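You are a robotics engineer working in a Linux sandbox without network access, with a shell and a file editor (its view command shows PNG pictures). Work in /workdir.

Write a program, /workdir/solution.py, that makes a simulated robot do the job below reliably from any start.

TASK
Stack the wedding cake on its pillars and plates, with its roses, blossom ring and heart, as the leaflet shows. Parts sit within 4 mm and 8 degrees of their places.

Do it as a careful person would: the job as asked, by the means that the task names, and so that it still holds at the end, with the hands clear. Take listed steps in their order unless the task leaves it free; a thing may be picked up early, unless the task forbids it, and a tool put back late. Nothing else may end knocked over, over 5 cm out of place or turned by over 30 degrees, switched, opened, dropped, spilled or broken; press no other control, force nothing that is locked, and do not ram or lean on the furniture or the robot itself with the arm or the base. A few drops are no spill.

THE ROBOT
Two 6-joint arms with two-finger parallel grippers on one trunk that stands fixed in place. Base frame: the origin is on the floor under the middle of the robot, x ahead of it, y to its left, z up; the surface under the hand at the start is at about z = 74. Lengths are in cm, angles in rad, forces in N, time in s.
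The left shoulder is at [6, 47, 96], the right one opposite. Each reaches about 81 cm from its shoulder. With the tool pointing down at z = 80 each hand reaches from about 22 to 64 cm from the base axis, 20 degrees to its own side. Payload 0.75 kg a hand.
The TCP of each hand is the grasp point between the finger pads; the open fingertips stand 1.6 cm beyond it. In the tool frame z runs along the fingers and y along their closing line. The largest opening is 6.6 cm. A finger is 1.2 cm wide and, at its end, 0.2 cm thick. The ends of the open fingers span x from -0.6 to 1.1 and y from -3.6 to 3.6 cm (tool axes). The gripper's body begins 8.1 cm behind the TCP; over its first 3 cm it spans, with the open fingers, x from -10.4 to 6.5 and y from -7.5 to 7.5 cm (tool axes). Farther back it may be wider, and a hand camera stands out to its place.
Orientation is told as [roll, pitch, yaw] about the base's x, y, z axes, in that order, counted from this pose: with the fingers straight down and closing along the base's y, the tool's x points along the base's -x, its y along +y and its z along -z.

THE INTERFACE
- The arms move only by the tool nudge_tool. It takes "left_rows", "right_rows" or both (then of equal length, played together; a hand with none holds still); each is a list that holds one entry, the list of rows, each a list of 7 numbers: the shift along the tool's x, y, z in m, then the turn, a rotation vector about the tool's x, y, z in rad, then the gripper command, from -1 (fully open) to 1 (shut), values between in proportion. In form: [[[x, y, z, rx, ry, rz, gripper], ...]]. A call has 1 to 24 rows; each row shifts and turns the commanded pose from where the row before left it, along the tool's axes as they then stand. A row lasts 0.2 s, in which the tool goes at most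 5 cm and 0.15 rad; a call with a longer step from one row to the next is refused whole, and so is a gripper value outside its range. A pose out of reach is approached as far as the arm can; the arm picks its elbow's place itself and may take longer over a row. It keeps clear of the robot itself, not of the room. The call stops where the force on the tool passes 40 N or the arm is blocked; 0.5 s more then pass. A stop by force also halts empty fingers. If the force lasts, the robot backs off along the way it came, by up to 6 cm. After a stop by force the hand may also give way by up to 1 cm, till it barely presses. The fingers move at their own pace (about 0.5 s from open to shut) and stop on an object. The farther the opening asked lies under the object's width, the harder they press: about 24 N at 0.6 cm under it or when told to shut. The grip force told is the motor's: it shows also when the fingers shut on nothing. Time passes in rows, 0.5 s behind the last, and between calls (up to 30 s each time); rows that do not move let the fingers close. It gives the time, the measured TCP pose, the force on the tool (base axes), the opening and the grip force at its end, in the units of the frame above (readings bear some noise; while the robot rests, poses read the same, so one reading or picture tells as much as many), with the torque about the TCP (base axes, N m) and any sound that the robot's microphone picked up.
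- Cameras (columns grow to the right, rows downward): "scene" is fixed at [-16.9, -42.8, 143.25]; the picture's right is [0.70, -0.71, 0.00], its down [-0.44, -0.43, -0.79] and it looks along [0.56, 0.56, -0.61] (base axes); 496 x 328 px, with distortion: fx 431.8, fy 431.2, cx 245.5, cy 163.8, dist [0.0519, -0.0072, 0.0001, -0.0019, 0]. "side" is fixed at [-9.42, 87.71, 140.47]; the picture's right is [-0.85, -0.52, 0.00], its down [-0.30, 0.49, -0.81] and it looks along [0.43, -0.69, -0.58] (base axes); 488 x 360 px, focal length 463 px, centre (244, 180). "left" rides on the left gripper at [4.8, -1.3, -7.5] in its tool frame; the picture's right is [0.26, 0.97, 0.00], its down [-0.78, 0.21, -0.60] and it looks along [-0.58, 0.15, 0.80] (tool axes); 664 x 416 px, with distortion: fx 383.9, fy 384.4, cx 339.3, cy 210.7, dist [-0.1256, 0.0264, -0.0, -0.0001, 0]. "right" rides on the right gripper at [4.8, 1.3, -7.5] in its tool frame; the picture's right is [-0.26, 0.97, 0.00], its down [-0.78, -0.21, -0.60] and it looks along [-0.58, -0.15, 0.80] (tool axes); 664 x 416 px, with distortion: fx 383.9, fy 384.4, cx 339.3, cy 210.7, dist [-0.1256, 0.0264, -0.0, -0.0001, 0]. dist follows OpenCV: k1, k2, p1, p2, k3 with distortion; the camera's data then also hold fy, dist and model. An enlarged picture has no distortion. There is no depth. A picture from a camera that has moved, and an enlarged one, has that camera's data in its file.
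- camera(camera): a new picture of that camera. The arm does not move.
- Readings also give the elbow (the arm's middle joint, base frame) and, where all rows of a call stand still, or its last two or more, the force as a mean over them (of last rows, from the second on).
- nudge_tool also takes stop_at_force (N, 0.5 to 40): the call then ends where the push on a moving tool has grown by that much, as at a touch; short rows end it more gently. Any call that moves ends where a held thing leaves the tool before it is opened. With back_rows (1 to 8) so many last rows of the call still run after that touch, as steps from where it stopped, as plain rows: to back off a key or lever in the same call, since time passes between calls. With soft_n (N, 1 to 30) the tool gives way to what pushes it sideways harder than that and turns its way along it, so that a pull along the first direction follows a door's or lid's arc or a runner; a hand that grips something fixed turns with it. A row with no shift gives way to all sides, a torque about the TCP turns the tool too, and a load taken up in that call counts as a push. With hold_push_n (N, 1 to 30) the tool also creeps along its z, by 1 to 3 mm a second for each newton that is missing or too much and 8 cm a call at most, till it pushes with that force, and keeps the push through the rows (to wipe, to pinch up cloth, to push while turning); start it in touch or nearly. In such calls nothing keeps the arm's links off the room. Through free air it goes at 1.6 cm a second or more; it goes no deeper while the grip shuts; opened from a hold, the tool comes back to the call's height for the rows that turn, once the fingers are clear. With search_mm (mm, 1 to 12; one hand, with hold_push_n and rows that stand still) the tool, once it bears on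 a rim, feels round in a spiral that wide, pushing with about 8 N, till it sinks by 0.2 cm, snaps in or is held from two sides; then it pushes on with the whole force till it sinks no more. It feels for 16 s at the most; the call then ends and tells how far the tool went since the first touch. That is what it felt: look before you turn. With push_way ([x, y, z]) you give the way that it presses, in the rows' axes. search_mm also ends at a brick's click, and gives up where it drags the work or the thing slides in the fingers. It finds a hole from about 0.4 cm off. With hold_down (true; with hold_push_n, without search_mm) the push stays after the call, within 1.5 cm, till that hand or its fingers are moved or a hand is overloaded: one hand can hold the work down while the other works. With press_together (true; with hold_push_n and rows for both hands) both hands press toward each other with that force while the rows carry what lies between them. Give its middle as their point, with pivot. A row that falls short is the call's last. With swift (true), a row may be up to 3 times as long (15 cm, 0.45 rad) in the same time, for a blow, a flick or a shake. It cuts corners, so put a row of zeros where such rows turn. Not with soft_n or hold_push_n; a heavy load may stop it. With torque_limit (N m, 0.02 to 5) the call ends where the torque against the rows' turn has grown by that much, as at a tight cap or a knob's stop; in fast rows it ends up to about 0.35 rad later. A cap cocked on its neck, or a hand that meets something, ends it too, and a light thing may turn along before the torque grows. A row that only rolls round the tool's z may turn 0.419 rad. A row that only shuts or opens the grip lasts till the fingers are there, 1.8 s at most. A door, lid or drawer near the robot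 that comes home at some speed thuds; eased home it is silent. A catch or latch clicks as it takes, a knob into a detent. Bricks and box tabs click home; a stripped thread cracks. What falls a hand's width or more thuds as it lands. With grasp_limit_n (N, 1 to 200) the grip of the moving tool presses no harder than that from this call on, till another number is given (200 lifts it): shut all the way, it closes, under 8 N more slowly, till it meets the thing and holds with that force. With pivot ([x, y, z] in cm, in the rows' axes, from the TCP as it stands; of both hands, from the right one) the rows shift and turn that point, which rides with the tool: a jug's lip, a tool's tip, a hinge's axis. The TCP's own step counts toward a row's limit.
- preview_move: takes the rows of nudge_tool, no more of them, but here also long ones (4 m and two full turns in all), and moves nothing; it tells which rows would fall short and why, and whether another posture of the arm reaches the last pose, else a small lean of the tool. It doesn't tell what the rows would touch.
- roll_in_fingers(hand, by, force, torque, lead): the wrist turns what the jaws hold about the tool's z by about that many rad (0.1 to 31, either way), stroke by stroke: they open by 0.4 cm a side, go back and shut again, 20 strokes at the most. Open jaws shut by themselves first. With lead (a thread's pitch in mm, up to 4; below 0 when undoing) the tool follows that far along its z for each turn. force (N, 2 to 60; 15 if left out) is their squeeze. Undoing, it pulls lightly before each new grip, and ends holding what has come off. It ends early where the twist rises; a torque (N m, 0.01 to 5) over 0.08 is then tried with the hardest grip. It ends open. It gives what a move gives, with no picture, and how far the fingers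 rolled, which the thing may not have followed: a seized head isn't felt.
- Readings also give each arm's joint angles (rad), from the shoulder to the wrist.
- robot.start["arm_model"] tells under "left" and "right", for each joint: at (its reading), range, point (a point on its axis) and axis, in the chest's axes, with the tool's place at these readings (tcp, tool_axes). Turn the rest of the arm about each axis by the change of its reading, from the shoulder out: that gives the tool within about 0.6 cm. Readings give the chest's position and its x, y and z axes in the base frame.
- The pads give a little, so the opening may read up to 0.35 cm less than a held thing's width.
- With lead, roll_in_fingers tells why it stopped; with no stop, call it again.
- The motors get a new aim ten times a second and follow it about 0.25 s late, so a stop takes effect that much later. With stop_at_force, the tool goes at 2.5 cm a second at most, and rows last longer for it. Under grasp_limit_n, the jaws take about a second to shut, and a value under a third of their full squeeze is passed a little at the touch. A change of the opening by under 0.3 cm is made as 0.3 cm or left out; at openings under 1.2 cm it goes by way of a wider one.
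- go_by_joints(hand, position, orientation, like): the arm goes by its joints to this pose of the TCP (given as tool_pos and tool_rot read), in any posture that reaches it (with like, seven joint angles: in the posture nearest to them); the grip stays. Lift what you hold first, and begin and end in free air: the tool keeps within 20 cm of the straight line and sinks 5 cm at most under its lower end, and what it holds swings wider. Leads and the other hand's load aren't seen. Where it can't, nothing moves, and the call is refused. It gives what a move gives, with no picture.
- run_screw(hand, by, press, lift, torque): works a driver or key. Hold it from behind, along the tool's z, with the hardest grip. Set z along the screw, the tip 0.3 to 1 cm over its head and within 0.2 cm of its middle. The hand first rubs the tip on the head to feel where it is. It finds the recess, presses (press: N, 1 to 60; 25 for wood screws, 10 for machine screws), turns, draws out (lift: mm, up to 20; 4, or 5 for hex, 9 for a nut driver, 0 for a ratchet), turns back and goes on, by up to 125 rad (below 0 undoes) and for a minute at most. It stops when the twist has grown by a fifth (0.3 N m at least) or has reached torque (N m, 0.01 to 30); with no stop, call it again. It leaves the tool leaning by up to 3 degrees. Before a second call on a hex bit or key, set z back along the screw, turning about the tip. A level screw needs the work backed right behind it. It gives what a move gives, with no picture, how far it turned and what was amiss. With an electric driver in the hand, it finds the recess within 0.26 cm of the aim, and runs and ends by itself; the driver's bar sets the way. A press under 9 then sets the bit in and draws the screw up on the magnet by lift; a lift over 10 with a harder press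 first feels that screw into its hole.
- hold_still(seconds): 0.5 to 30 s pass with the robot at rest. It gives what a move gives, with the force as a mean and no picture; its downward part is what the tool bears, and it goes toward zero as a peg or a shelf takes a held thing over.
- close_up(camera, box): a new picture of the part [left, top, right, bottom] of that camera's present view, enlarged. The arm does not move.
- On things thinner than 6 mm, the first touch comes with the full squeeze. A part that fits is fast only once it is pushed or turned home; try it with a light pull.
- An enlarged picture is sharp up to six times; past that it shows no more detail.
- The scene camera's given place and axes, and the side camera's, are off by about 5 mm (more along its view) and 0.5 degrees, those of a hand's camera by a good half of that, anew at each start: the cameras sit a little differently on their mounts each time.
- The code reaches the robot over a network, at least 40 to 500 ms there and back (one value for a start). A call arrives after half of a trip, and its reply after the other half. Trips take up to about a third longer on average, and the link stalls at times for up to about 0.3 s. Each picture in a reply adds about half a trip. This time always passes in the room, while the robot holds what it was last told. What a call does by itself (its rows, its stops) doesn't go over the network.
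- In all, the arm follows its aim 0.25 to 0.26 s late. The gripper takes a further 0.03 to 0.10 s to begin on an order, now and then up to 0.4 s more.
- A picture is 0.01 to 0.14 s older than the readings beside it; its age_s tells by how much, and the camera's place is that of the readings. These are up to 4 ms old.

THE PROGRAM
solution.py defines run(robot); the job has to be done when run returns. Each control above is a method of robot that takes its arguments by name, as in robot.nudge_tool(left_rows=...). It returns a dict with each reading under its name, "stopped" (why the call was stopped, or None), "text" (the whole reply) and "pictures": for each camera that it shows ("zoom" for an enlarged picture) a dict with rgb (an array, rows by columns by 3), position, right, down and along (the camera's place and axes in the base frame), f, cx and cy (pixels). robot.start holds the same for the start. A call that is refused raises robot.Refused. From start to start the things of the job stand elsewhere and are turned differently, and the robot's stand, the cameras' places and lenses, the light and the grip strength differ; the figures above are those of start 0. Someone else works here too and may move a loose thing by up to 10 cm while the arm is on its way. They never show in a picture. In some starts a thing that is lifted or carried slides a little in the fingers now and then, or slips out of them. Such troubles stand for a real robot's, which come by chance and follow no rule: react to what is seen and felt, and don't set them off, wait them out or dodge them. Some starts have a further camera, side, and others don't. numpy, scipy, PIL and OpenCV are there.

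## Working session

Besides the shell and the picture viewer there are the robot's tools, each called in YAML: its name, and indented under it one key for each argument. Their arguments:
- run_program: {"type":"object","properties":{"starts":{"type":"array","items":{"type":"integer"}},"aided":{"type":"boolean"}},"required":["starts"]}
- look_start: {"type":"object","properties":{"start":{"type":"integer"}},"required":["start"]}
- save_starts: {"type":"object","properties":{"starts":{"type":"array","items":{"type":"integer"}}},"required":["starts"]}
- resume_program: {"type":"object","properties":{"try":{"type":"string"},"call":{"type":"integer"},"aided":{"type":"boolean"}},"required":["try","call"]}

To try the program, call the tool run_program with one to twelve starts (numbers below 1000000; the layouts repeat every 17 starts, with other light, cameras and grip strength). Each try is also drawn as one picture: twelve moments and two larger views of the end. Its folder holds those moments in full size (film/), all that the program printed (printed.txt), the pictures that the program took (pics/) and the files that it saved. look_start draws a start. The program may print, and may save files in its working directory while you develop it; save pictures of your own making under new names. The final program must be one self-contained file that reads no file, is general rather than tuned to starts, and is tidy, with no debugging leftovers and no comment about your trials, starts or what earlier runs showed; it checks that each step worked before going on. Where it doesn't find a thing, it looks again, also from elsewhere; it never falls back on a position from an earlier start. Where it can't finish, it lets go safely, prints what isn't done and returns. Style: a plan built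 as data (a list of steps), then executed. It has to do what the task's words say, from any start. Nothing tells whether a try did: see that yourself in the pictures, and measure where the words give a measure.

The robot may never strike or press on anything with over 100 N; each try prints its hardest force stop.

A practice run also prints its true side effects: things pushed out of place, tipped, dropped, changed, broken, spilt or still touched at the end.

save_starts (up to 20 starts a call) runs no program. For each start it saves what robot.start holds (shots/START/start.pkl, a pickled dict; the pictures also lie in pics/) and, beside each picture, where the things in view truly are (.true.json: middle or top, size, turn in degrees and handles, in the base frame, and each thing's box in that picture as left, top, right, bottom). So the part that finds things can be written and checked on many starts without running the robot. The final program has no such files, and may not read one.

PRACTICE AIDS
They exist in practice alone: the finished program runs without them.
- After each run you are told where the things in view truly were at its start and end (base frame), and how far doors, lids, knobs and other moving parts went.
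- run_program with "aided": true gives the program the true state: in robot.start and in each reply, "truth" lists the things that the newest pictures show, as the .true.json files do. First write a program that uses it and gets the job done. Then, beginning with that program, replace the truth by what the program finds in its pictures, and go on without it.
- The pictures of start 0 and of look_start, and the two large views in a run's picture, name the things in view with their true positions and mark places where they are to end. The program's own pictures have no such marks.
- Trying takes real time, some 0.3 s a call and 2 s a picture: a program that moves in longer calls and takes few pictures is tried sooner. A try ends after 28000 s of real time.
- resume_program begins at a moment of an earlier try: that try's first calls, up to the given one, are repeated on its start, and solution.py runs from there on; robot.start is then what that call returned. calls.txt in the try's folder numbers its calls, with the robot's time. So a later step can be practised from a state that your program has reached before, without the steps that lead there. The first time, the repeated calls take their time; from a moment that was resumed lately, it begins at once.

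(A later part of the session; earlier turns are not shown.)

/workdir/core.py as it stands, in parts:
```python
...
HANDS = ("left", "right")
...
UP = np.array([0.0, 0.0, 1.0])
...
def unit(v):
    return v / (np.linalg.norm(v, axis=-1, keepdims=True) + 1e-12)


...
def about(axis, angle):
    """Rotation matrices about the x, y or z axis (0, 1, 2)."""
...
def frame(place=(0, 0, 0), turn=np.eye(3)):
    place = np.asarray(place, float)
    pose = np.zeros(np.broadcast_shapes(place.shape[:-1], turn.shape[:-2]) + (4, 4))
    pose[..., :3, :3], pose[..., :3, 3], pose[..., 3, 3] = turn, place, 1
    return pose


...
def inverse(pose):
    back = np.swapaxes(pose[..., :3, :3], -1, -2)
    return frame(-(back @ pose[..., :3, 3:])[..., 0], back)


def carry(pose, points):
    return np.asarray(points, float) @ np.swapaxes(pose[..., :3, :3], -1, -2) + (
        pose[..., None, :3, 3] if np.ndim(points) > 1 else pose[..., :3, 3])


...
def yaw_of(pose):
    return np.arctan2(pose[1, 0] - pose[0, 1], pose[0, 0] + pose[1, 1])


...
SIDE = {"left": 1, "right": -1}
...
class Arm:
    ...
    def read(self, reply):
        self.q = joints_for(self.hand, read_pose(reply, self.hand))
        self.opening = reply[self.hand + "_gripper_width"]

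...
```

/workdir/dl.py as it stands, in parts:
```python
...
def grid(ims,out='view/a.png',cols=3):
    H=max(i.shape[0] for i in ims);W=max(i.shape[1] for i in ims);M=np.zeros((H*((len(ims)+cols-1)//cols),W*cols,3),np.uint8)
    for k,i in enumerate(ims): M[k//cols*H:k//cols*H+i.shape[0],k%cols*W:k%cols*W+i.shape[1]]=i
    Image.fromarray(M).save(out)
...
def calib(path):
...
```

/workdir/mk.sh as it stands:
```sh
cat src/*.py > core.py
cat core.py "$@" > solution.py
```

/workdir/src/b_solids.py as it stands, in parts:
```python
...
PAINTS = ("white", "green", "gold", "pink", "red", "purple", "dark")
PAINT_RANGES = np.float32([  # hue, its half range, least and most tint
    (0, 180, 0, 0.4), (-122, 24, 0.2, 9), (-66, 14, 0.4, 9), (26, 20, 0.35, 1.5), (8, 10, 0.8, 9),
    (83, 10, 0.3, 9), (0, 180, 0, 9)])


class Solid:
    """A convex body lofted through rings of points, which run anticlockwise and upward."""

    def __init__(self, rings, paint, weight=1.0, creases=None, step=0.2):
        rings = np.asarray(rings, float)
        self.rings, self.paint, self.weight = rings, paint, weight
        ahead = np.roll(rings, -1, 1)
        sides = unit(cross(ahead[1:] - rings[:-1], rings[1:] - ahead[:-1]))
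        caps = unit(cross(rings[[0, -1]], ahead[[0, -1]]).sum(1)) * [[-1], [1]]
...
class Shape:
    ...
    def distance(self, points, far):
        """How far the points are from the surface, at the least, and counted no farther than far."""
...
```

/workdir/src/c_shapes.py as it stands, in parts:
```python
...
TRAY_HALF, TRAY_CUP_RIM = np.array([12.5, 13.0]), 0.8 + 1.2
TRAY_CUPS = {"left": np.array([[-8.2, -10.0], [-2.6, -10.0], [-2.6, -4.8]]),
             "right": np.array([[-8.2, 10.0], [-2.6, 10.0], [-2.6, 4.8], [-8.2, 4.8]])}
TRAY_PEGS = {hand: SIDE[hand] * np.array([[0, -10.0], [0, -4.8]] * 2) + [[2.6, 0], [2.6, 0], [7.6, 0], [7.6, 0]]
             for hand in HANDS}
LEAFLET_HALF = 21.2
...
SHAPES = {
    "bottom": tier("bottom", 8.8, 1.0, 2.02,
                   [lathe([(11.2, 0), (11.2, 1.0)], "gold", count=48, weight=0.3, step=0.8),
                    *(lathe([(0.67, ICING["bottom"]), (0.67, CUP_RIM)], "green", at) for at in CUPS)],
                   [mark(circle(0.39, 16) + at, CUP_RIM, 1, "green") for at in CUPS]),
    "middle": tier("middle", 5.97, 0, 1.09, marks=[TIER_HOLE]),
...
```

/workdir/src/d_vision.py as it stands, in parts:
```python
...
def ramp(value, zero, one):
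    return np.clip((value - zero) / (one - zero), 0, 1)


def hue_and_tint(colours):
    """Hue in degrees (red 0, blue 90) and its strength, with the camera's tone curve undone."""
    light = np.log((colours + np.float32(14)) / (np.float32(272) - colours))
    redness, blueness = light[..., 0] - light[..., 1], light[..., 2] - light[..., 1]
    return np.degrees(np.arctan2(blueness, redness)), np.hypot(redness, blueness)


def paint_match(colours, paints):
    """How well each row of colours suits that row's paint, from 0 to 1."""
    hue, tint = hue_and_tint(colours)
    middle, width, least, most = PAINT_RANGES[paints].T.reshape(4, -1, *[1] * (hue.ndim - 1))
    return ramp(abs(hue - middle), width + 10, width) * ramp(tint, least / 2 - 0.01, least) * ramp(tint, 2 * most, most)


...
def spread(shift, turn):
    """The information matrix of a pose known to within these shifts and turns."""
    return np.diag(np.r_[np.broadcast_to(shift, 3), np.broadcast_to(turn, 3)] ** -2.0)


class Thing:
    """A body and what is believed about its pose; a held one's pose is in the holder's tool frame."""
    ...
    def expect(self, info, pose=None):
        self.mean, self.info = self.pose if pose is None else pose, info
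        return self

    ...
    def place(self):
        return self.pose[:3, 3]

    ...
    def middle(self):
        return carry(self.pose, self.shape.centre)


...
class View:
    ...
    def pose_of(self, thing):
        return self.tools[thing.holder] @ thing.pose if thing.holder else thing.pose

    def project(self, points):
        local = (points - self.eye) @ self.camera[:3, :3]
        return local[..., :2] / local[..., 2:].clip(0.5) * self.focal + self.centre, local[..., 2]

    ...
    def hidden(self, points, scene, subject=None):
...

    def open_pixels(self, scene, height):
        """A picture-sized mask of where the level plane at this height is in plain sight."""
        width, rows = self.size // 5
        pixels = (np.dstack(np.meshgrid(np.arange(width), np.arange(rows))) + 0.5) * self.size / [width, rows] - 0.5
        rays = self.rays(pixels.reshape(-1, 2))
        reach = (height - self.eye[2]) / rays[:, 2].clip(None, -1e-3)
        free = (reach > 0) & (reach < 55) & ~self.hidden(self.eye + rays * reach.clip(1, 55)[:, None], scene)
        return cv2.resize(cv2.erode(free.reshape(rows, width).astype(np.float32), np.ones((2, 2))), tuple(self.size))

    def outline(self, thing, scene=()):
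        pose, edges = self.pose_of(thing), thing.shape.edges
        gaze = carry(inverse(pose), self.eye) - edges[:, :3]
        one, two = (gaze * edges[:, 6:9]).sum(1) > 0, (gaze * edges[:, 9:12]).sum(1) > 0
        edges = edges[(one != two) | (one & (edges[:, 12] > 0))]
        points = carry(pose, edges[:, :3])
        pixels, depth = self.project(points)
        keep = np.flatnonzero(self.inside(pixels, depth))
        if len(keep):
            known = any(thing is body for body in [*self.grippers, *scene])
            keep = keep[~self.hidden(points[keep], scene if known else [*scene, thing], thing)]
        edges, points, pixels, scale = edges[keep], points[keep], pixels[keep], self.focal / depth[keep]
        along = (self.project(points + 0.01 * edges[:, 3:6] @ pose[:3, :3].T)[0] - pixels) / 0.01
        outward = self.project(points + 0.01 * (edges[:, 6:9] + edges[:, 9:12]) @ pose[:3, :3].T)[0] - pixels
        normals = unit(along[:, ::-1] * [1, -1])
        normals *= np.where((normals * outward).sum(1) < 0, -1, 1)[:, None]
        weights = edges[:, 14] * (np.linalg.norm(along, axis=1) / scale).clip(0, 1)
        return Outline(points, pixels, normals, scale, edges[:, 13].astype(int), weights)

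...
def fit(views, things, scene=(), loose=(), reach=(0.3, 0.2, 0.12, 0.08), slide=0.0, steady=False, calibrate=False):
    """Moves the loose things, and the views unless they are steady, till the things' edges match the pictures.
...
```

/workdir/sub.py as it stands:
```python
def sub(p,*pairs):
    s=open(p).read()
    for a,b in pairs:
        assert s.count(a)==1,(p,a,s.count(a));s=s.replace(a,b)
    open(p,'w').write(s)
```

```bash
cd /workdir; python - <<'E'
from sub import sub
s=open('src/b_solids.py').read();a=s.index('PAINT_RANGES');b=s.index('class Solid')
s=s[:a]+'''PAINT_RANGES = np.float32([  # hue, its half range, least and most tint
    (0, 180, 0, 0.4), (-114, 20, 0.3, 9), (-62, 12, 0.5, 9), (22, 14, 0.45, 1.3), (8, 10, 0.8, 9), (83, 10, 0.5, 9),
    (0, 180, 0, 9)])


'''+s[b:];open('src/b_solids.py','w').write(s)
s=open('src/d_vision.py').read();a=s.index('    def open_pixels');b=s.index('    def outline')
s=s[:a]+'''    def open_pixels(self, things, shrink):
        """A mask, smaller than the picture, of where it looks down and shows no gripper and none of these things."""
        width, rows = self.size // 6
        pixels = (np.dstack(np.meshgrid(np.arange(width), np.arange(rows))) + 0.5) * self.size / [width, rows] - 0.5
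        rays = self.rays(pixels.reshape(-1, 2))
        free = (rays[:, 2] < -0.3) & ~self.hidden(self.eye + 25 * rays, [Thing("stand", frame())])
        mask = cv2.resize(cv2.erode(np.float32(free).reshape(rows, width), np.ones((2, 2))), tuple(self.size // shrink))
        for thing in things:
            for solid in thing.shape.solids:
                corners, depth = self.project(carry(self.pose_of(thing), solid.rings.reshape(-1, 3)))
                if depth.max() > 2:
                    hull = cv2.convexHull(np.int32(np.round(corners / shrink)))
                    cv2.fillConvexPoly(mask, hull, 0)
                    cv2.polylines(mask, [hull], True, 0, 2)
        return mask

'''+s[b:];open('src/d_vision.py','w').write(s)
sub('src/c_shapes.py',('''np.array([[-8.2, -10.0], [-2.6, -10.0], [-2.6, -4.8]])''','''np.array([[-8.3, -10.1], [-2.7, -10.1], [-2.7, -4.9]])'''),
('''np.array([[-8.2, 10.0], [-2.6, 10.0], [-2.6, 4.8], [-8.2, 4.8]])''','''np.array([[-8.3, 10.1], [-2.7, 10.1], [-2.7, 4.9], [-8.3, 4.9]])'''),
('''{hand: SIDE[hand] * np.array([[0, -10.0], [0, -4.8]] * 2) + [[2.6, 0], [2.6, 0], [7.6, 0], [7.6, 0]]
             for hand in HANDS}''','''{hand: np.array([[x, -SIDE[hand] * y] for x in (2.5, 7.5) for y in (4.9, 10.1)]) for hand in HANDS}'''))
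E
cat >> src/g_find.py <<'E'


def paint_layers(view, shrink):
    """For each paint but the dark one, how well each pixel of the shrunk picture suits it."""
    image = cv2.resize(view.image, tuple(view.size // shrink), interpolation=cv2.INTER_AREA)
    (hue, tint), brightness = hue_and_tint(image), image.mean(-1, dtype=np.float32)
    light = brightness / np.percentile(brightness, 90)

    def near(middle, width):
        return ramp(abs(hue - middle), width + 8, width)

    rosy = near(17, 17) * ramp(tint, 0.35, 0.55) * ramp(image[..., 0], 15, 25)
    return np.dstack([ramp(tint, 0.5 - 0.13 * near(-40, 20), 0.22) * ramp(light, 0.3, 0.45),
                      near(-116, 24) * ramp(tint, 0.15, 0.3) * ramp(light, 0.1, 0.2),
                      near(-62, 11) * ramp(tint, 0.45, 0.7) * ramp(light, 0.08, 0.15),
                      rosy * ramp(hue, 10, 17), rosy * ramp(hue, 20, 14), near(83, 9) * ramp(tint, 0.35, 0.55)])


class Volume:
    """How well each cell of a box suits each paint in all the views that show it."""

    def __init__(self, views, low, high, cell, known):
        self.low, self.cell = np.array(low, float), cell
        nx, ny, nz = self.size = np.ceil((np.array(high) - low) / cell).astype(int) + 1
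        sources = []
        for view in views:
            mask = view.open_pixels(known, 3)[..., None]
            lens = np.diag([*(view.size // 3 / view.size), 1]) @ np.array(
                [[view.focal, 0, view.centre[0] - 1], [0, view.focal, view.centre[1] - 1], [0, 0, 1]])
            layers = np.float32(np.dstack([np.log(0.12 + 0.88 * paint_layers(view, 3)) * mask, mask]))
            sources.append((layers, lens @ view.camera[:3, :3].T, self.low - view.eye))
        self.cells = np.zeros((nz, nx, ny, 6), np.uint8)
        for level in range(nz):
            total = np.tile(np.float32([-1.0] * 6 + [0.5]), (nx, ny, 1))
            for layers, lens, corner in sources:
                mapping = lens @ np.c_[[0, cell, 0], [cell, 0, 0], corner + level * cell * UP]
                total += cv2.warpPerspective(layers, mapping, (ny, nx), flags=cv2.INTER_LINEAR | cv2.WARP_INVERSE_MAP)
            self.cells[level] = 255 * np.exp(total[..., :6] / total[..., 6:])

    def at(self, points, paints):
        x, y, z = (((points[..., k] - self.low[k]) / self.cell + 0.5).astype(int).clip(0, self.size[k] - 1)
                   for k in range(3))
        return self.cells[z, x, y, paints] / np.float32(255)

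    def clear(self, thing):
        """Empties the cells that a thing takes up."""
        axes = [np.flatnonzero(abs(self.low[k] + self.cell * np.arange(self.size[k]) - thing.middle[k])
                               < thing.shape.radius + 0.5) for k in range(3)]
        index = np.stack(np.meshgrid(*axes), -1).reshape(-1, 3)
        x, y, z = index[thing.shape.distance(carry(inverse(thing.pose), self.low + self.cell * index), 1) < 0.35].T
        self.cells[z, x, y] = 0


def turns(tilts, count, span=2 * np.pi, first=0.0, spin=0.0):
    return [about(2, first + span * k / count) @ about(1, np.radians(tilt)) @ about(2, spin)
            for tilt in tilts for k in range(count)]


UPRIGHT, ASKEW = [np.eye(3)], turns([0], 13, 0.65, -0.3)
PILLAR_RESTS = [UPRIGHT, turns([90], 18, np.pi) + turns([80, 65, 50, 33], 20)]
ROSE_RESTS = [UPRIGHT, turns([56], 16), turns([110], 12), turns([180], 1)]
RESTS = {"long": PILLAR_RESTS, "short": PILLAR_RESTS, "pink": ROSE_RESTS, "red": ROSE_RESTS,
         "ring": [UPRIGHT], "heart": [turns([0], 16, np.pi), turns([95], 24, spin=np.pi / 2)],
         "middle": [turns([0], 8, np.pi / 2)], "top": [UPRIGHT], "large": [UPRIGHT], "small": [UPRIGHT],
         "left tray": [ASKEW], "right tray": [ASKEW], "leaflet": [ASKEW]}


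def template(shape, turn, top):
    """Points just inside and just outside the sides of a shape that is turned so, their paints and weights.

    They are counted from the shape's lowest point, which is given too.
    """
    edges = shape.edges
    corners = shape.corners @ turn.T
    foot = corners[corners[:, 2] < corners[:, 2].min() + 0.05].mean(0)
    points, outward = edges[:, :3] @ turn.T - foot, unit(edges[:, 6:9] + edges[:, 9:12]) @ turn.T * [1, 1, 0]
    keep = np.flatnonzero((np.linalg.norm(outward, axis=1) > 0.6) & (points[:, 2] < top))
    keep = keep[np.unique(np.c_[np.round(points[keep] / (0.3 + 0.1 * shape.radius)), edges[keep, 13]],
                          axis=0, return_index=True)[1]]
    points, outward, paints = points[keep], unit(outward[keep]), edges[keep, 13].astype(int)
    weights = np.bincount(paints)[paints] ** -0.4
    depth = np.where(np.bincount(paints)[paints] > len(paints) / 3, 0.45, 0.25)[:, None]
    return points - depth * outward, points + 0.6 * outward, paints, weights / weights.sum(), foot


def proposals(volume, kind, floor, count):
    """The likeliest resting poses of this kind of thing, each with its merit."""
    shape, found = SHAPES[kind], []
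    stride = 1 if shape.radius < 9 else 2
    x, y = np.meshgrid(*(volume.low[k] + volume.cell * np.arange(0, volume.size[k], stride) for k in (0, 1)))
    ground = np.c_[x.ravel(), y.ravel(), floor(np.c_[x.ravel(), y.ravel()])]
    for family in RESTS[kind]:
        merits, poses = [], []
        for turn in family:
            inner, outer, paints, weights, foot = template(shape, turn, volume.size[2] * volume.cell)
            main = np.flatnonzero(paints == np.bincount(paints).argmax())
            feet = ground
            for probe in np.array_split(main[np.linspace(0, len(main) - 1, 7).astype(int)], [2]):
                feet = feet[volume.at(feet[:, None] + inner[probe], paints[probe]).mean(1) > 0.22]
            merits.append((volume.at(feet[:, None] + inner, paints) - 0.8 * volume.at(feet[:, None] + outer, paints))
                          @ weights)
            best = np.argsort(-merits[-1])[:60 * count]
            merits[-1] = merits[-1][best]
            poses.append(frame(feet[best] - foot, turn))
        merits, poses = np.concatenate(merits), np.concatenate(poses)
        middles = carry(poses, shape.centre)
        for _ in range(count):
            if len(merits) and merits.max() > 0.08:
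                best = merits.argmax()
                found.append((merits[best], poses[best]))
                merits[np.linalg.norm(middles - middles[best], axis=1) < 0.5 * shape.radius] = 0
    return found
E
sh mk.sh; cat > t9.py <<'E'
from dl import *
def furniture(B,V,show=False):
    c=B.cake;vol=Volume(V,[17,c.place[1]-50,74.2],[c.place[0]+24,c.place[1]+50,75.2],0.4,[c])
    for kind in('left tray','right tray','leaflet'):
        P=proposals(vol,kind,lambda p:np.full(len(p),74.),2 if 'tray' in kind else 1)
        m,p=max(P,key=lambda a:a[1][1,3]*(-1 if 'right' in kind else 1));t=Thing(kind,p).expect(spread([1,1,.01],[.001,.001,.06]));B.things.append(t);t.merit=m
    fit(V,B.things,loose=B.things,calibrate=True,reach=(0.8,0.5,0.3,0.2,0.12))
    return vol
if __name__=='__main__':
  ims=[]
  for s in (1,4,5,6,9,10,12,13,15,16):
    B,C,S,T,k=calib(f'runs/013_start{s}');t=time.time();V=C+S;vol=furniture(B,V);c=B.cake
    print(s,round(time.time()-t,1),[(round(getattr(t,'merit',0),2).__float__(),round(t.score,2).__float__(),t.place[:2]-c.place[:2],round(np.degrees(yaw_of(t.pose)),1).__float__()) for t in B.things],np.std([v.postures[v.hand].slack.twist*[10,10,10,57,57,57] for v in V],0))
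    pickle.dump((B.things,V,T),open(f'/tmp/s{s}.pkl','wb'))
    if s in(4,6,9):
        t=time.time();vol=Volume(V,[17,c.place[1]-50,74.2],[c.place[0]+24,c.place[1]+50,81.2],0.3,[c,B.things[3]]);print(time.time()-t)
        for k in(5,10,16):
            a=vol.cells[k]/255.;ims.append(cv2.resize(np.uint8(((a[...,:5]-0.12).clip(0)@np.array([[1,1,1],[0,1,0],[1,.8,0],[1,.3,1],[1,0,0]])).clip(0,1)*255),None,fx=1.9,fy=1.9))
  grid(ims)
E
python t9.py
```

```text
1 2.1 [(0.0, 0.56, array([0., 0.]), 0.1), (0.39, 0.47, array([-1.45, 28.4 ]), -0.6), (0.35, 0.5, array([  0.08, -26.9 ]), 0.1), (0.64, 0.65, array([ 19.92, -10.21]), 0.0)] [0.8  0.84 0.74 0.12 0.2  0.09]
4 2.1 [(0.0, 0.64, array([0., 0.]), -0.5), (0.29, 0.44, array([-0.51, 27.07]), 1.0), (0.26, 0.44, array([ -2.2, -27.3]), -7.9), (0.6, 0.8, array([15.6 , -9.88]), 3.2)] [0.93 0.78 1.25 0.15 0.24 0.16]
0.6999776363372803
5 2.0 [(0.0, 0.63, array([0., 0.]), -0.7), (0.28, 0.41, array([ 1.4 , 29.14]), -5.5), (0.33, 0.46, array([ -0.3 , -26.87]), -0.7), (0.51, 0.5, array([ 18.83, -15.37]), 6.1)] [1.   0.94 0.67 0.15 0.16 0.15]
6 2.0 [(0.0, 0.63, array([0., 0.]), -0.5), (0.29, 0.44, array([ 2.18, 26.26]), -0.8), (0.29, 0.46, array([  1.35, -27.49]), -0.9), (0.55, 0.69, array([19.31, -6.07]), -5.6)] [1.44 1.07 0.89 0.12 0.21 0.12]
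0.7054305076599121
9 1.9 [(0.0, 0.63, array([0., 0.]), 0.1), (0.42, 0.5, array([-0.11, 26.88]), 0.2), (0.37, 0.56, array([ -0.08, -26.88]), 0.7), (0.51, 0.85, array([19.66, -2.41]), 6.1)] [1.31 0.94 0.79 0.16 0.21 0.14]
0.6397984027862549
10 2.0 [(0.0, 0.6, array([0., 0.]), 4.1), (0.34, 0.44, array([-3.19, 27.79]), 0.4), (0.29, 0.45, array([ -2.7 , -27.07]), -0.2), (0.52, 0.77, array([16.12, -3.48]), 2.9)] [1.03 1.86 1.07 0.21 0.19 0.18]
12 2.0 [(0.0, 0.61, array([0., 0.]), 0.3), (0.32, 0.44, array([-2.35, 26.77]), 3.2), (0.34, 0.44, array([  0.11, -26.86]), 0.2), (0.55, 0.8, array([21.33, -0.03]), -5.3)] [1.36 2.13 1.09 0.14 0.26 0.24]
13 1.9 [(0.0, 0.64, array([0., 0.]), 0.4), (0.37, 0.47, array([-1.12, 26.77]), -0.7), (0.38, 0.51, array([  0.14, -26.85]), 0.4), (0.52, 0.75, array([18.62, -4.93]), 5.4)] [1.3  2.09 0.93 0.17 0.21 0.15]
15 2.0 [(0.0, 0.61, array([0., 0.]), 0.2), (0.48, 0.58, array([-1.83, 26.98]), 0.0), (0.35, 0.53, array([ -1.87, -26.65]), -0.4), (0.58, 0.71, array([15.78, -3.95]), 3.7)] [1.1  1.34 1.16 0.14 0.22 0.12]
16 1.9 [(0.0, 0.63, array([0., 0.]), 0.3), (0.32, 0.48, array([-0.77, 27.81]), 0.3), (0.4, 0.52, array([ -0.49, -26.03]), -0.6), (0.53, 0.49, array([16.44, -9.83]), -7.4)] [0.88 1.18 0.95 0.11 0.15 0.12]
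```

View /workdir/view/a.png

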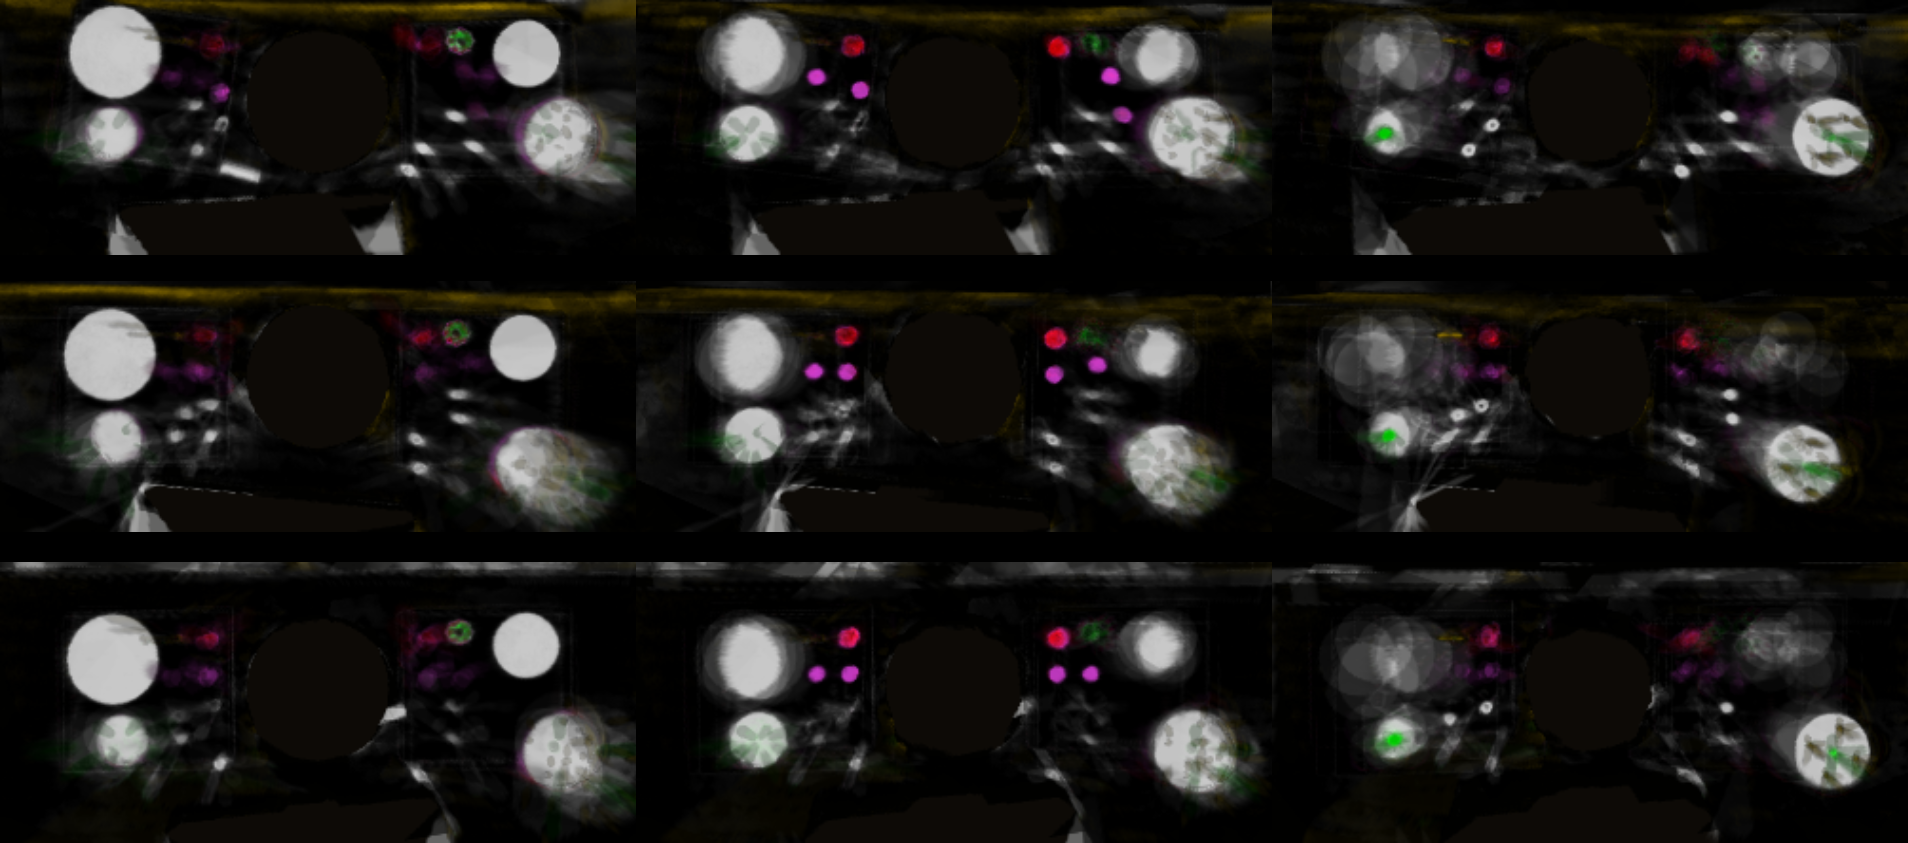

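```bash
cd /workdir; ls; wc -l src/*.py; cat src/a_frames.py src/b_solids.py
```

```text
G.pkl
base.py
c1.py
c2.py
c3.py
cal7.pkl
core.py
dev_rec.py
dev_survey.py
dl.py
dv.py
exp7.py
f1.py
g1.py
g2.py
g3.py
g4.py
geo.py
gfit.py
held.pkl
kin.py
mk.sh
mont.py
pics
plot.py
runs
shots
solution.py
src
start0
sub.py
surv.py
survey_run.py
t1.py
t2.py
t3.py
t4.py
t5.py
t6.py
t7.py
t8.py
t9.py
view
  211 src/a_frames.py
  107 src/b_solids.py
  126 src/c_shapes.py
  324 src/d_vision.py
  209 src/e_room.py
  100 src/f_arm.py
  164 src/g_find.py
  110 src/h_bench.py
 1351 total
"""Stacks the wedding cake as its leaflet shows.

Everything is found in the hand cameras' pictures by fitting solid models to their edges. A survey
calibrates both arms on the bottom tier and finds the parts. Each part is then grasped, held over
its place, measured there by both cameras, lowered in, released and checked. Lengths are in cm.
"""
from dataclasses import dataclass

import cv2
import numpy as np
from scipy import ndimage
from scipy.optimize import least_squares
from scipy.spatial.transform import Rotation

HANDS = ("left", "right")
OTHER = {"left": "right", "right": "left"}
UP = np.array([0.0, 0.0, 1.0])
TABLE = 74.0
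TRAY_TOP = TABLE + 0.8
WIDE_OPEN = 6.6


# ---------------------------------------------------------------- frames

def unit(v):
    return v / (np.linalg.norm(v, axis=-1, keepdims=True) + 1e-12)


def cross(a, b):
    return a[..., [1, 2, 0]] * b[..., [2, 0, 1]] - a[..., [2, 0, 1]] * b[..., [1, 2, 0]]


def about(axis, angle):
    """Rotation matrices about the x, y or z axis (0, 1, 2)."""
    c, s = np.cos(angle), np.sin(angle)
    i, j = (axis + 1) % 3, (axis + 2) % 3
    turn = np.zeros(np.shape(angle) + (3, 3))
    turn[..., axis, axis] = 1
    turn[..., i, i] = turn[..., j, j] = c
    turn[..., j, i], turn[..., i, j] = s, -s
    return turn


def frame(place=(0, 0, 0), turn=np.eye(3)):
    place = np.asarray(place, float)
    pose = np.zeros(np.broadcast_shapes(place.shape[:-1], turn.shape[:-2]) + (4, 4))
    pose[..., :3, :3], pose[..., :3, 3], pose[..., 3, 3] = turn, place, 1
    return pose


def standing(place, yaw=0.0):
    return frame(place, about(2, yaw))


def pointing(place, axis):
    """A frame whose z runs along the axis and whose y is level."""
    axis = unit(np.asarray(axis, float))
    return frame(place, about(2, np.arctan2(axis[1], axis[0])) @ about(1, np.arccos(np.clip(axis[2], -1, 1))))


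def inverse(pose):
    back = np.swapaxes(pose[..., :3, :3], -1, -2)
    return frame(-(back @ pose[..., :3, 3:])[..., 0], back)


def carry(pose, points):
    return np.asarray(points, float) @ np.swapaxes(pose[..., :3, :3], -1, -2) + (
        pose[..., None, :3, 3] if np.ndim(points) > 1 else pose[..., :3, 3])


def shifted(pose, shift):
    moved = pose.copy()
    moved[..., :3, 3] += shift
    return moved


def twisted(pose, twist):
    """Shifts a pose by twist[:3] and turns it about its own origin by twist[3:]."""
    return frame(pose[:3, 3] + twist[:3], cv2.Rodrigues(np.array(twist[3:], float))[0] @ pose[:3, :3])


def twist_between(start, end):
    turn = Rotation.from_matrix(end[:3, :3] @ start[:3, :3].T).as_rotvec()
    return np.r_[end[:3, 3] - start[:3, 3], turn]


def yaw_of(pose):
    return np.arctan2(pose[1, 0] - pose[0, 1], pose[0, 0] + pose[1, 1])


def lean_of(pose):
    return np.arccos(np.clip(pose[2, 2], -1, 1))


def wrapped(angle, period=2 * np.pi):
    return (angle + period / 2) % period - period / 2


def circle(radius, count, phase=0.0):
    angles = phase + 2 * np.pi * np.arange(count) / count
    return radius * np.c_[np.cos(angles), np.sin(angles)]


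# ---------------------------------------------------------------- kinematics

SHOULDER = {"left": np.array([6.0, 47.0, 96.0]), "right": np.array([6.0, -47.0, 96.0])}
SIDE = {"left": 1, "right": -1}
UPPER_ARM, FOREARM, WRIST_TO_TCP = np.array([5.955, 0.0, 30.0]), 30.0, 19.97
JOINT_LOW = np.array([-3.054, -1.815, 0.035, -3.054, -1.833, -3.054])
JOINT_HIGH = np.array([3.054, 1.222, 3.107, 3.054, 2.199, 3.054])
FLANGE_TO_TOOL = np.array([[0, 0, 1.0], [0, 1, 0], [-1, 0, 0]])
FINGERS_DOWN = np.diag([-1.0, 1.0, -1.0])


def chain(hand, q):
    """The tool's pose, and each joint's axis and a point on it."""
    sign = -SIDE[hand]
    waist = about(2, sign * q[0])
    upper = waist @ about(1, q[1])
    fore = upper @ about(1, q[2] - np.pi / 2)
    rolled = fore @ about(0, sign * q[3])
    bent = rolled @ about(1, q[4])
    elbow = SHOULDER[hand] + upper @ UPPER_ARM
    wrist = elbow + fore[:, 0] * FOREARM
    tool = frame(wrist + bent[:, 0] * WRIST_TO_TCP, bent @ about(0, sign * q[5]) @ FLANGE_TO_TOOL)
    axes = np.array([sign * UP, waist[:, 1], waist[:, 1], sign * fore[:, 0], rolled[:, 1], sign * bent[:, 0]])
    return tool, axes, np.array([SHOULDER[hand], SHOULDER[hand], elbow, wrist, wrist, wrist])


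def joints_for(hand, tool):
    """Elbow-up joint angles for tool poses; NaN where they are out of reach."""
    sign = -SIDE[hand]
    wrist = tool[..., :3, 3] - tool[..., :3, 2] * WRIST_TO_TCP - SHOULDER[hand]
    waist, radius = np.arctan2(wrist[..., 1], wrist[..., 0]), np.hypot(wrist[..., 0], wrist[..., 1])
    upper, kink = np.linalg.norm(UPPER_ARM), np.arctan2(UPPER_ARM[0], UPPER_ARM[2])
    cosine = ((wrist ** 2).sum(-1) - upper ** 2 - FOREARM ** 2) / (2 * upper * FOREARM)
    bend = np.arccos(np.where(abs(cosine) <= 1, cosine, np.nan))
    shoulder = (np.arctan2(radius, wrist[..., 2]) - kink
                - np.arctan2(FOREARM * np.sin(bend), upper + FOREARM * np.cos(bend)))
    fore = about(2, waist) @ about(1, shoulder + bend + kink - np.pi / 2)
    rest = np.swapaxes(fore, -1, -2) @ tool[..., :3, :3] @ FLANGE_TO_TOOL.T
    return np.stack([sign * waist, shoulder, bend + kink,
                     sign * np.arctan2(rest[..., 1, 0], -rest[..., 2, 0]),
                     np.arccos(np.clip(rest[..., 0, 0], -1, 1)),
                     sign * np.arctan2(rest[..., 0, 1], rest[..., 0, 2])], -1)


def tool_turn(heading, tilt, roll=0.0):
    """Fingers tilted from straight down toward the heading; at roll 0 the camera is underneath."""
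    return about(2, heading) @ about(1, -np.asarray(tilt)) @ FINGERS_DOWN @ about(2, roll)


def read_pose(reply, hand):
    return frame(reply[hand + "_tool_pos"],
                 Rotation.from_euler("xyz", reply[hand + "_tool_rot"]).as_matrix() @ FINGERS_DOWN)


def camera_pose(picture):
    axes = np.array([picture["right"], picture["down"], picture["along"]], float).T
    return frame(picture["position"], Rotation.from_matrix(axes).as_matrix())


class Calibration:
    """Where an arm's tool and camera truly are: joint offsets, sag under gravity and the camera's seat."""

    SPREAD = np.r_[[0.02] * 3, [0.04] * 3, 0.0005, 0.001, 0.02, 0.02, [0.3] * 3, [0.008] * 3]

    def __init__(self, hand, mount):
        self.hand, self.given_mount = hand, mount
        self.values = np.zeros(16)
        self.info = np.diag(self.SPREAD ** -2.0)

    def loads(self, q):
        tool, axes, points = chain(self.hand, q)
        masses = ((0.8, (points[1] + points[2]) / 2, 2), (0.9, (points[2] + points[3]) / 2, 3),
                  (1.0, points[3] + 8 * tool[:3, 2] - tool[:3, 0], 6))
        torque = np.zeros(6)
        for mass, centre, carriers in masses:
            torque[:carriers] += (cross(centre - points, -0.0981 * mass * UP) * axes).sum(1)[:carriers]
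        return np.diag(torque)[:, 1:5]

    def offsets(self, q):
        return self.values[:6] + self.loads(q) @ self.values[6:10]

    def tool(self, q):
        return chain(self.hand, q + self.offsets(q))[0]

    def joints(self, tool):
        """The joint readings at which the tool truly has this pose; for many poses, without the sag."""
        q = joints_for(self.hand, tool) - self.values[:6]
        return q - self.loads(q) @ self.values[6:10] if q.ndim == 1 else q

    def mount(self):
        return twisted(self.given_mount, self.values[10:])

    def sensitivity(self, q):
        """How the values move the tool, and the camera besides, as twists about the TCP."""
        tool, axes, points = chain(self.hand, q + self.offsets(q))
        by_joint = np.vstack([cross(axes, tool[:3, 3] - points).T, axes.T])
        turn = tool[:3, :3]
        seat = np.zeros((6, 16))
        seat[:3, 10:13] = seat[3:, 13:] = turn
        seat[:3, 13:] = cross(turn @ self.mount()[:3, 3], turn.T).T
        return np.hstack([by_joint, by_joint @ self.loads(q), np.zeros((6, 6))]), seat

    def error(self):
        return self.values

    def update(self, step):
        self.values = self.values + step


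# ---------------------------------------------------------------- solid models

PAINTS = ("white", "green", "gold", "pink", "red", "purple", "dark")
PAINT_RANGES = np.float32([  # hue, its half range, least and most tint
    (0, 180, 0, 0.4), (-114, 20, 0.3, 9), (-62, 12, 0.5, 9), (22, 14, 0.45, 1.3), (8, 10, 0.8, 9), (83, 10, 0.5, 9),
    (0, 180, 0, 9)])


class Solid:
    """A convex body lofted through rings of points, which run anticlockwise and upward."""

    def __init__(self, rings, paint, weight=1.0, creases=None, step=0.2):
        rings = np.asarray(rings, float)
        self.rings, self.paint, self.weight = rings, paint, weight
        ahead = np.roll(rings, -1, 1)
        sides = unit(cross(ahead[1:] - rings[:-1], rings[1:] - ahead[:-1]))
        caps = unit(cross(rings[[0, -1]], ahead[[0, -1]]).sum(1)) * [[-1], [1]]
        count = rings.shape[1]
        levels = np.concatenate([np.tile(caps[0], (1, count, 1)), sides, np.tile(caps[1], (1, count, 1))])
        corners = rings.reshape(-1, 3)
        self.normals = np.vstack([sides.reshape(-1, 3), caps])
        self.offsets = (corners @ self.normals.T).max(0)
        self.centre, self.half = (corners.min(0) + corners.max(0)) / 2, np.ptp(corners, axis=0) / 2
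        self.radius = np.linalg.norm(corners - self.centre, axis=1).max()
        start, end, one, two = (np.concatenate([a.reshape(-1, 3), b.reshape(-1, 3)]) for a, b in (
            (rings, rings[:-1]), (ahead, rings[1:]), (levels[:-1], np.roll(sides, 1, 1)), (levels[1:], sides)))
        sharp = (one * two).sum(1) < 0.6
        if creases is not None:
            sharp[:len(corners)] = np.repeat([ring in creases for ring in range(len(rings))], count)
        self.edges = edge_samples(start, end, one, two, sharp, paint, weight, step)

    def hides(self, eye, points, margin):
        """Whether the solid, grown by the margin, lies between the eye and each point."""
        at_eye = self.normals @ eye - self.offsets - margin
        slope = (points - eye) @ self.normals.T
        meet = -at_eye / np.where(abs(slope) < 1e-9, 1e-9, slope)
        entering = slope < -1e-9
        return np.where(entering, meet, 0).max(1).clip(0) < np.where(entering, 1, meet).min(1).clip(None, 1)


def edge_samples(start, end, one, two, sharp, paint, weight, step):
    """Rows of: point, direction, the two faces' normals, sharpness, paint and weight."""
    length = np.linalg.norm(end - start, axis=1)
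    counts = np.ceil(length / step - 0.13).clip(1).astype(int)
    edge = np.repeat(np.arange(len(start)), counts)
    share = (np.arange(len(edge)) - (np.cumsum(counts) - counts)[edge] + 0.5) / counts[edge]
    return np.c_[start[edge] + share[:, None] * (end - start)[edge], unit(end - start)[edge], one[edge], two[edge],
                 sharp[edge], np.full(len(edge), PAINTS.index(paint)), weight * (length / counts)[edge].clip(0, 0.4)]


def ring_at(outline, z):
    return np.c_[outline, np.full(len(outline), z)]


def lathe(profile, paint, at=(0, 0), count=20, **options):
    return Solid([ring_at(circle(radius, count) + at, z) for radius, z in profile], paint, **options)


def oblong(x0, x1, y0, y1):
    return np.array([[x0, y0], [x1, y0], [x1, y1], [x0, y1]], float)


def block(x0, x1, y0, y1, z0, z1, paint, **options):
    return Solid([ring_at(oblong(x0, x1, y0, y1), z) for z in (z0, z1)], paint, **options)


def mark(outline, z, facing, paint, weight=1.0):
    """The rim of a hole in a level face that looks up (facing 1) or down (-1)."""
    ring = ring_at(outline, z)
    normal = np.tile(facing * UP, (len(ring), 1))
    return edge_samples(ring, np.roll(ring, -1, 0), normal, normal, np.ones(len(ring)), paint, weight, 0.2)


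class Shape:
    def __init__(self, solids, marks=()):
        self.solids = solids
        edges = np.vstack([solid.edges for solid in solids] + list(marks))
        self.edges = edges[edges[:, 14] > 0]
        self.centres = np.array([solid.centre for solid in solids])
        self.radii = np.array([solid.radius for solid in solids])
        self.corners = np.vstack([solid.rings.reshape(-1, 3) for solid in solids])
        self.centre = (self.corners.min(0) + self.corners.max(0)) / 2
        self.radius = np.linalg.norm(self.corners - self.centre, axis=1).max()
        self.skin = edges[np.unique(np.round(edges[:, :3] / (0.3 + 0.12 * self.radius)), axis=0, return_index=True)[1], :3]

    def distance(self, points, far):
        """How far the points are from the surface, at the least, and counted no farther than far."""
        gaps = np.full(len(points), far, np.float32)
        for solid in self.solids:
            near = np.flatnonzero((abs(points - solid.centre) < solid.half + far).all(1))
            if len(near):
                gaps[near] = np.minimum(gaps[near], (points[near] @ solid.normals.T - solid.offsets).max(1))
        return gaps

    def hides(self, eye, points, margin):
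        rays, towards = points - eye, self.centres - eye
        lengths = np.linalg.norm(rays, axis=1)[:, None]
        along = rays @ towards.T / lengths
        grown = self.radii + abs(margin)
        close = ((towards ** 2).sum(1) - along ** 2 < grown ** 2) & (along - grown < lengths) & (along > -grown)
        hidden = np.zeros(len(points), bool)
        for index in np.flatnonzero(close.any(0)):
            some = np.flatnonzero(close[:, index] & ~hidden)
            hidden[some] = self.solids[index].hides(eye, points[some], margin)
        return hidden
```

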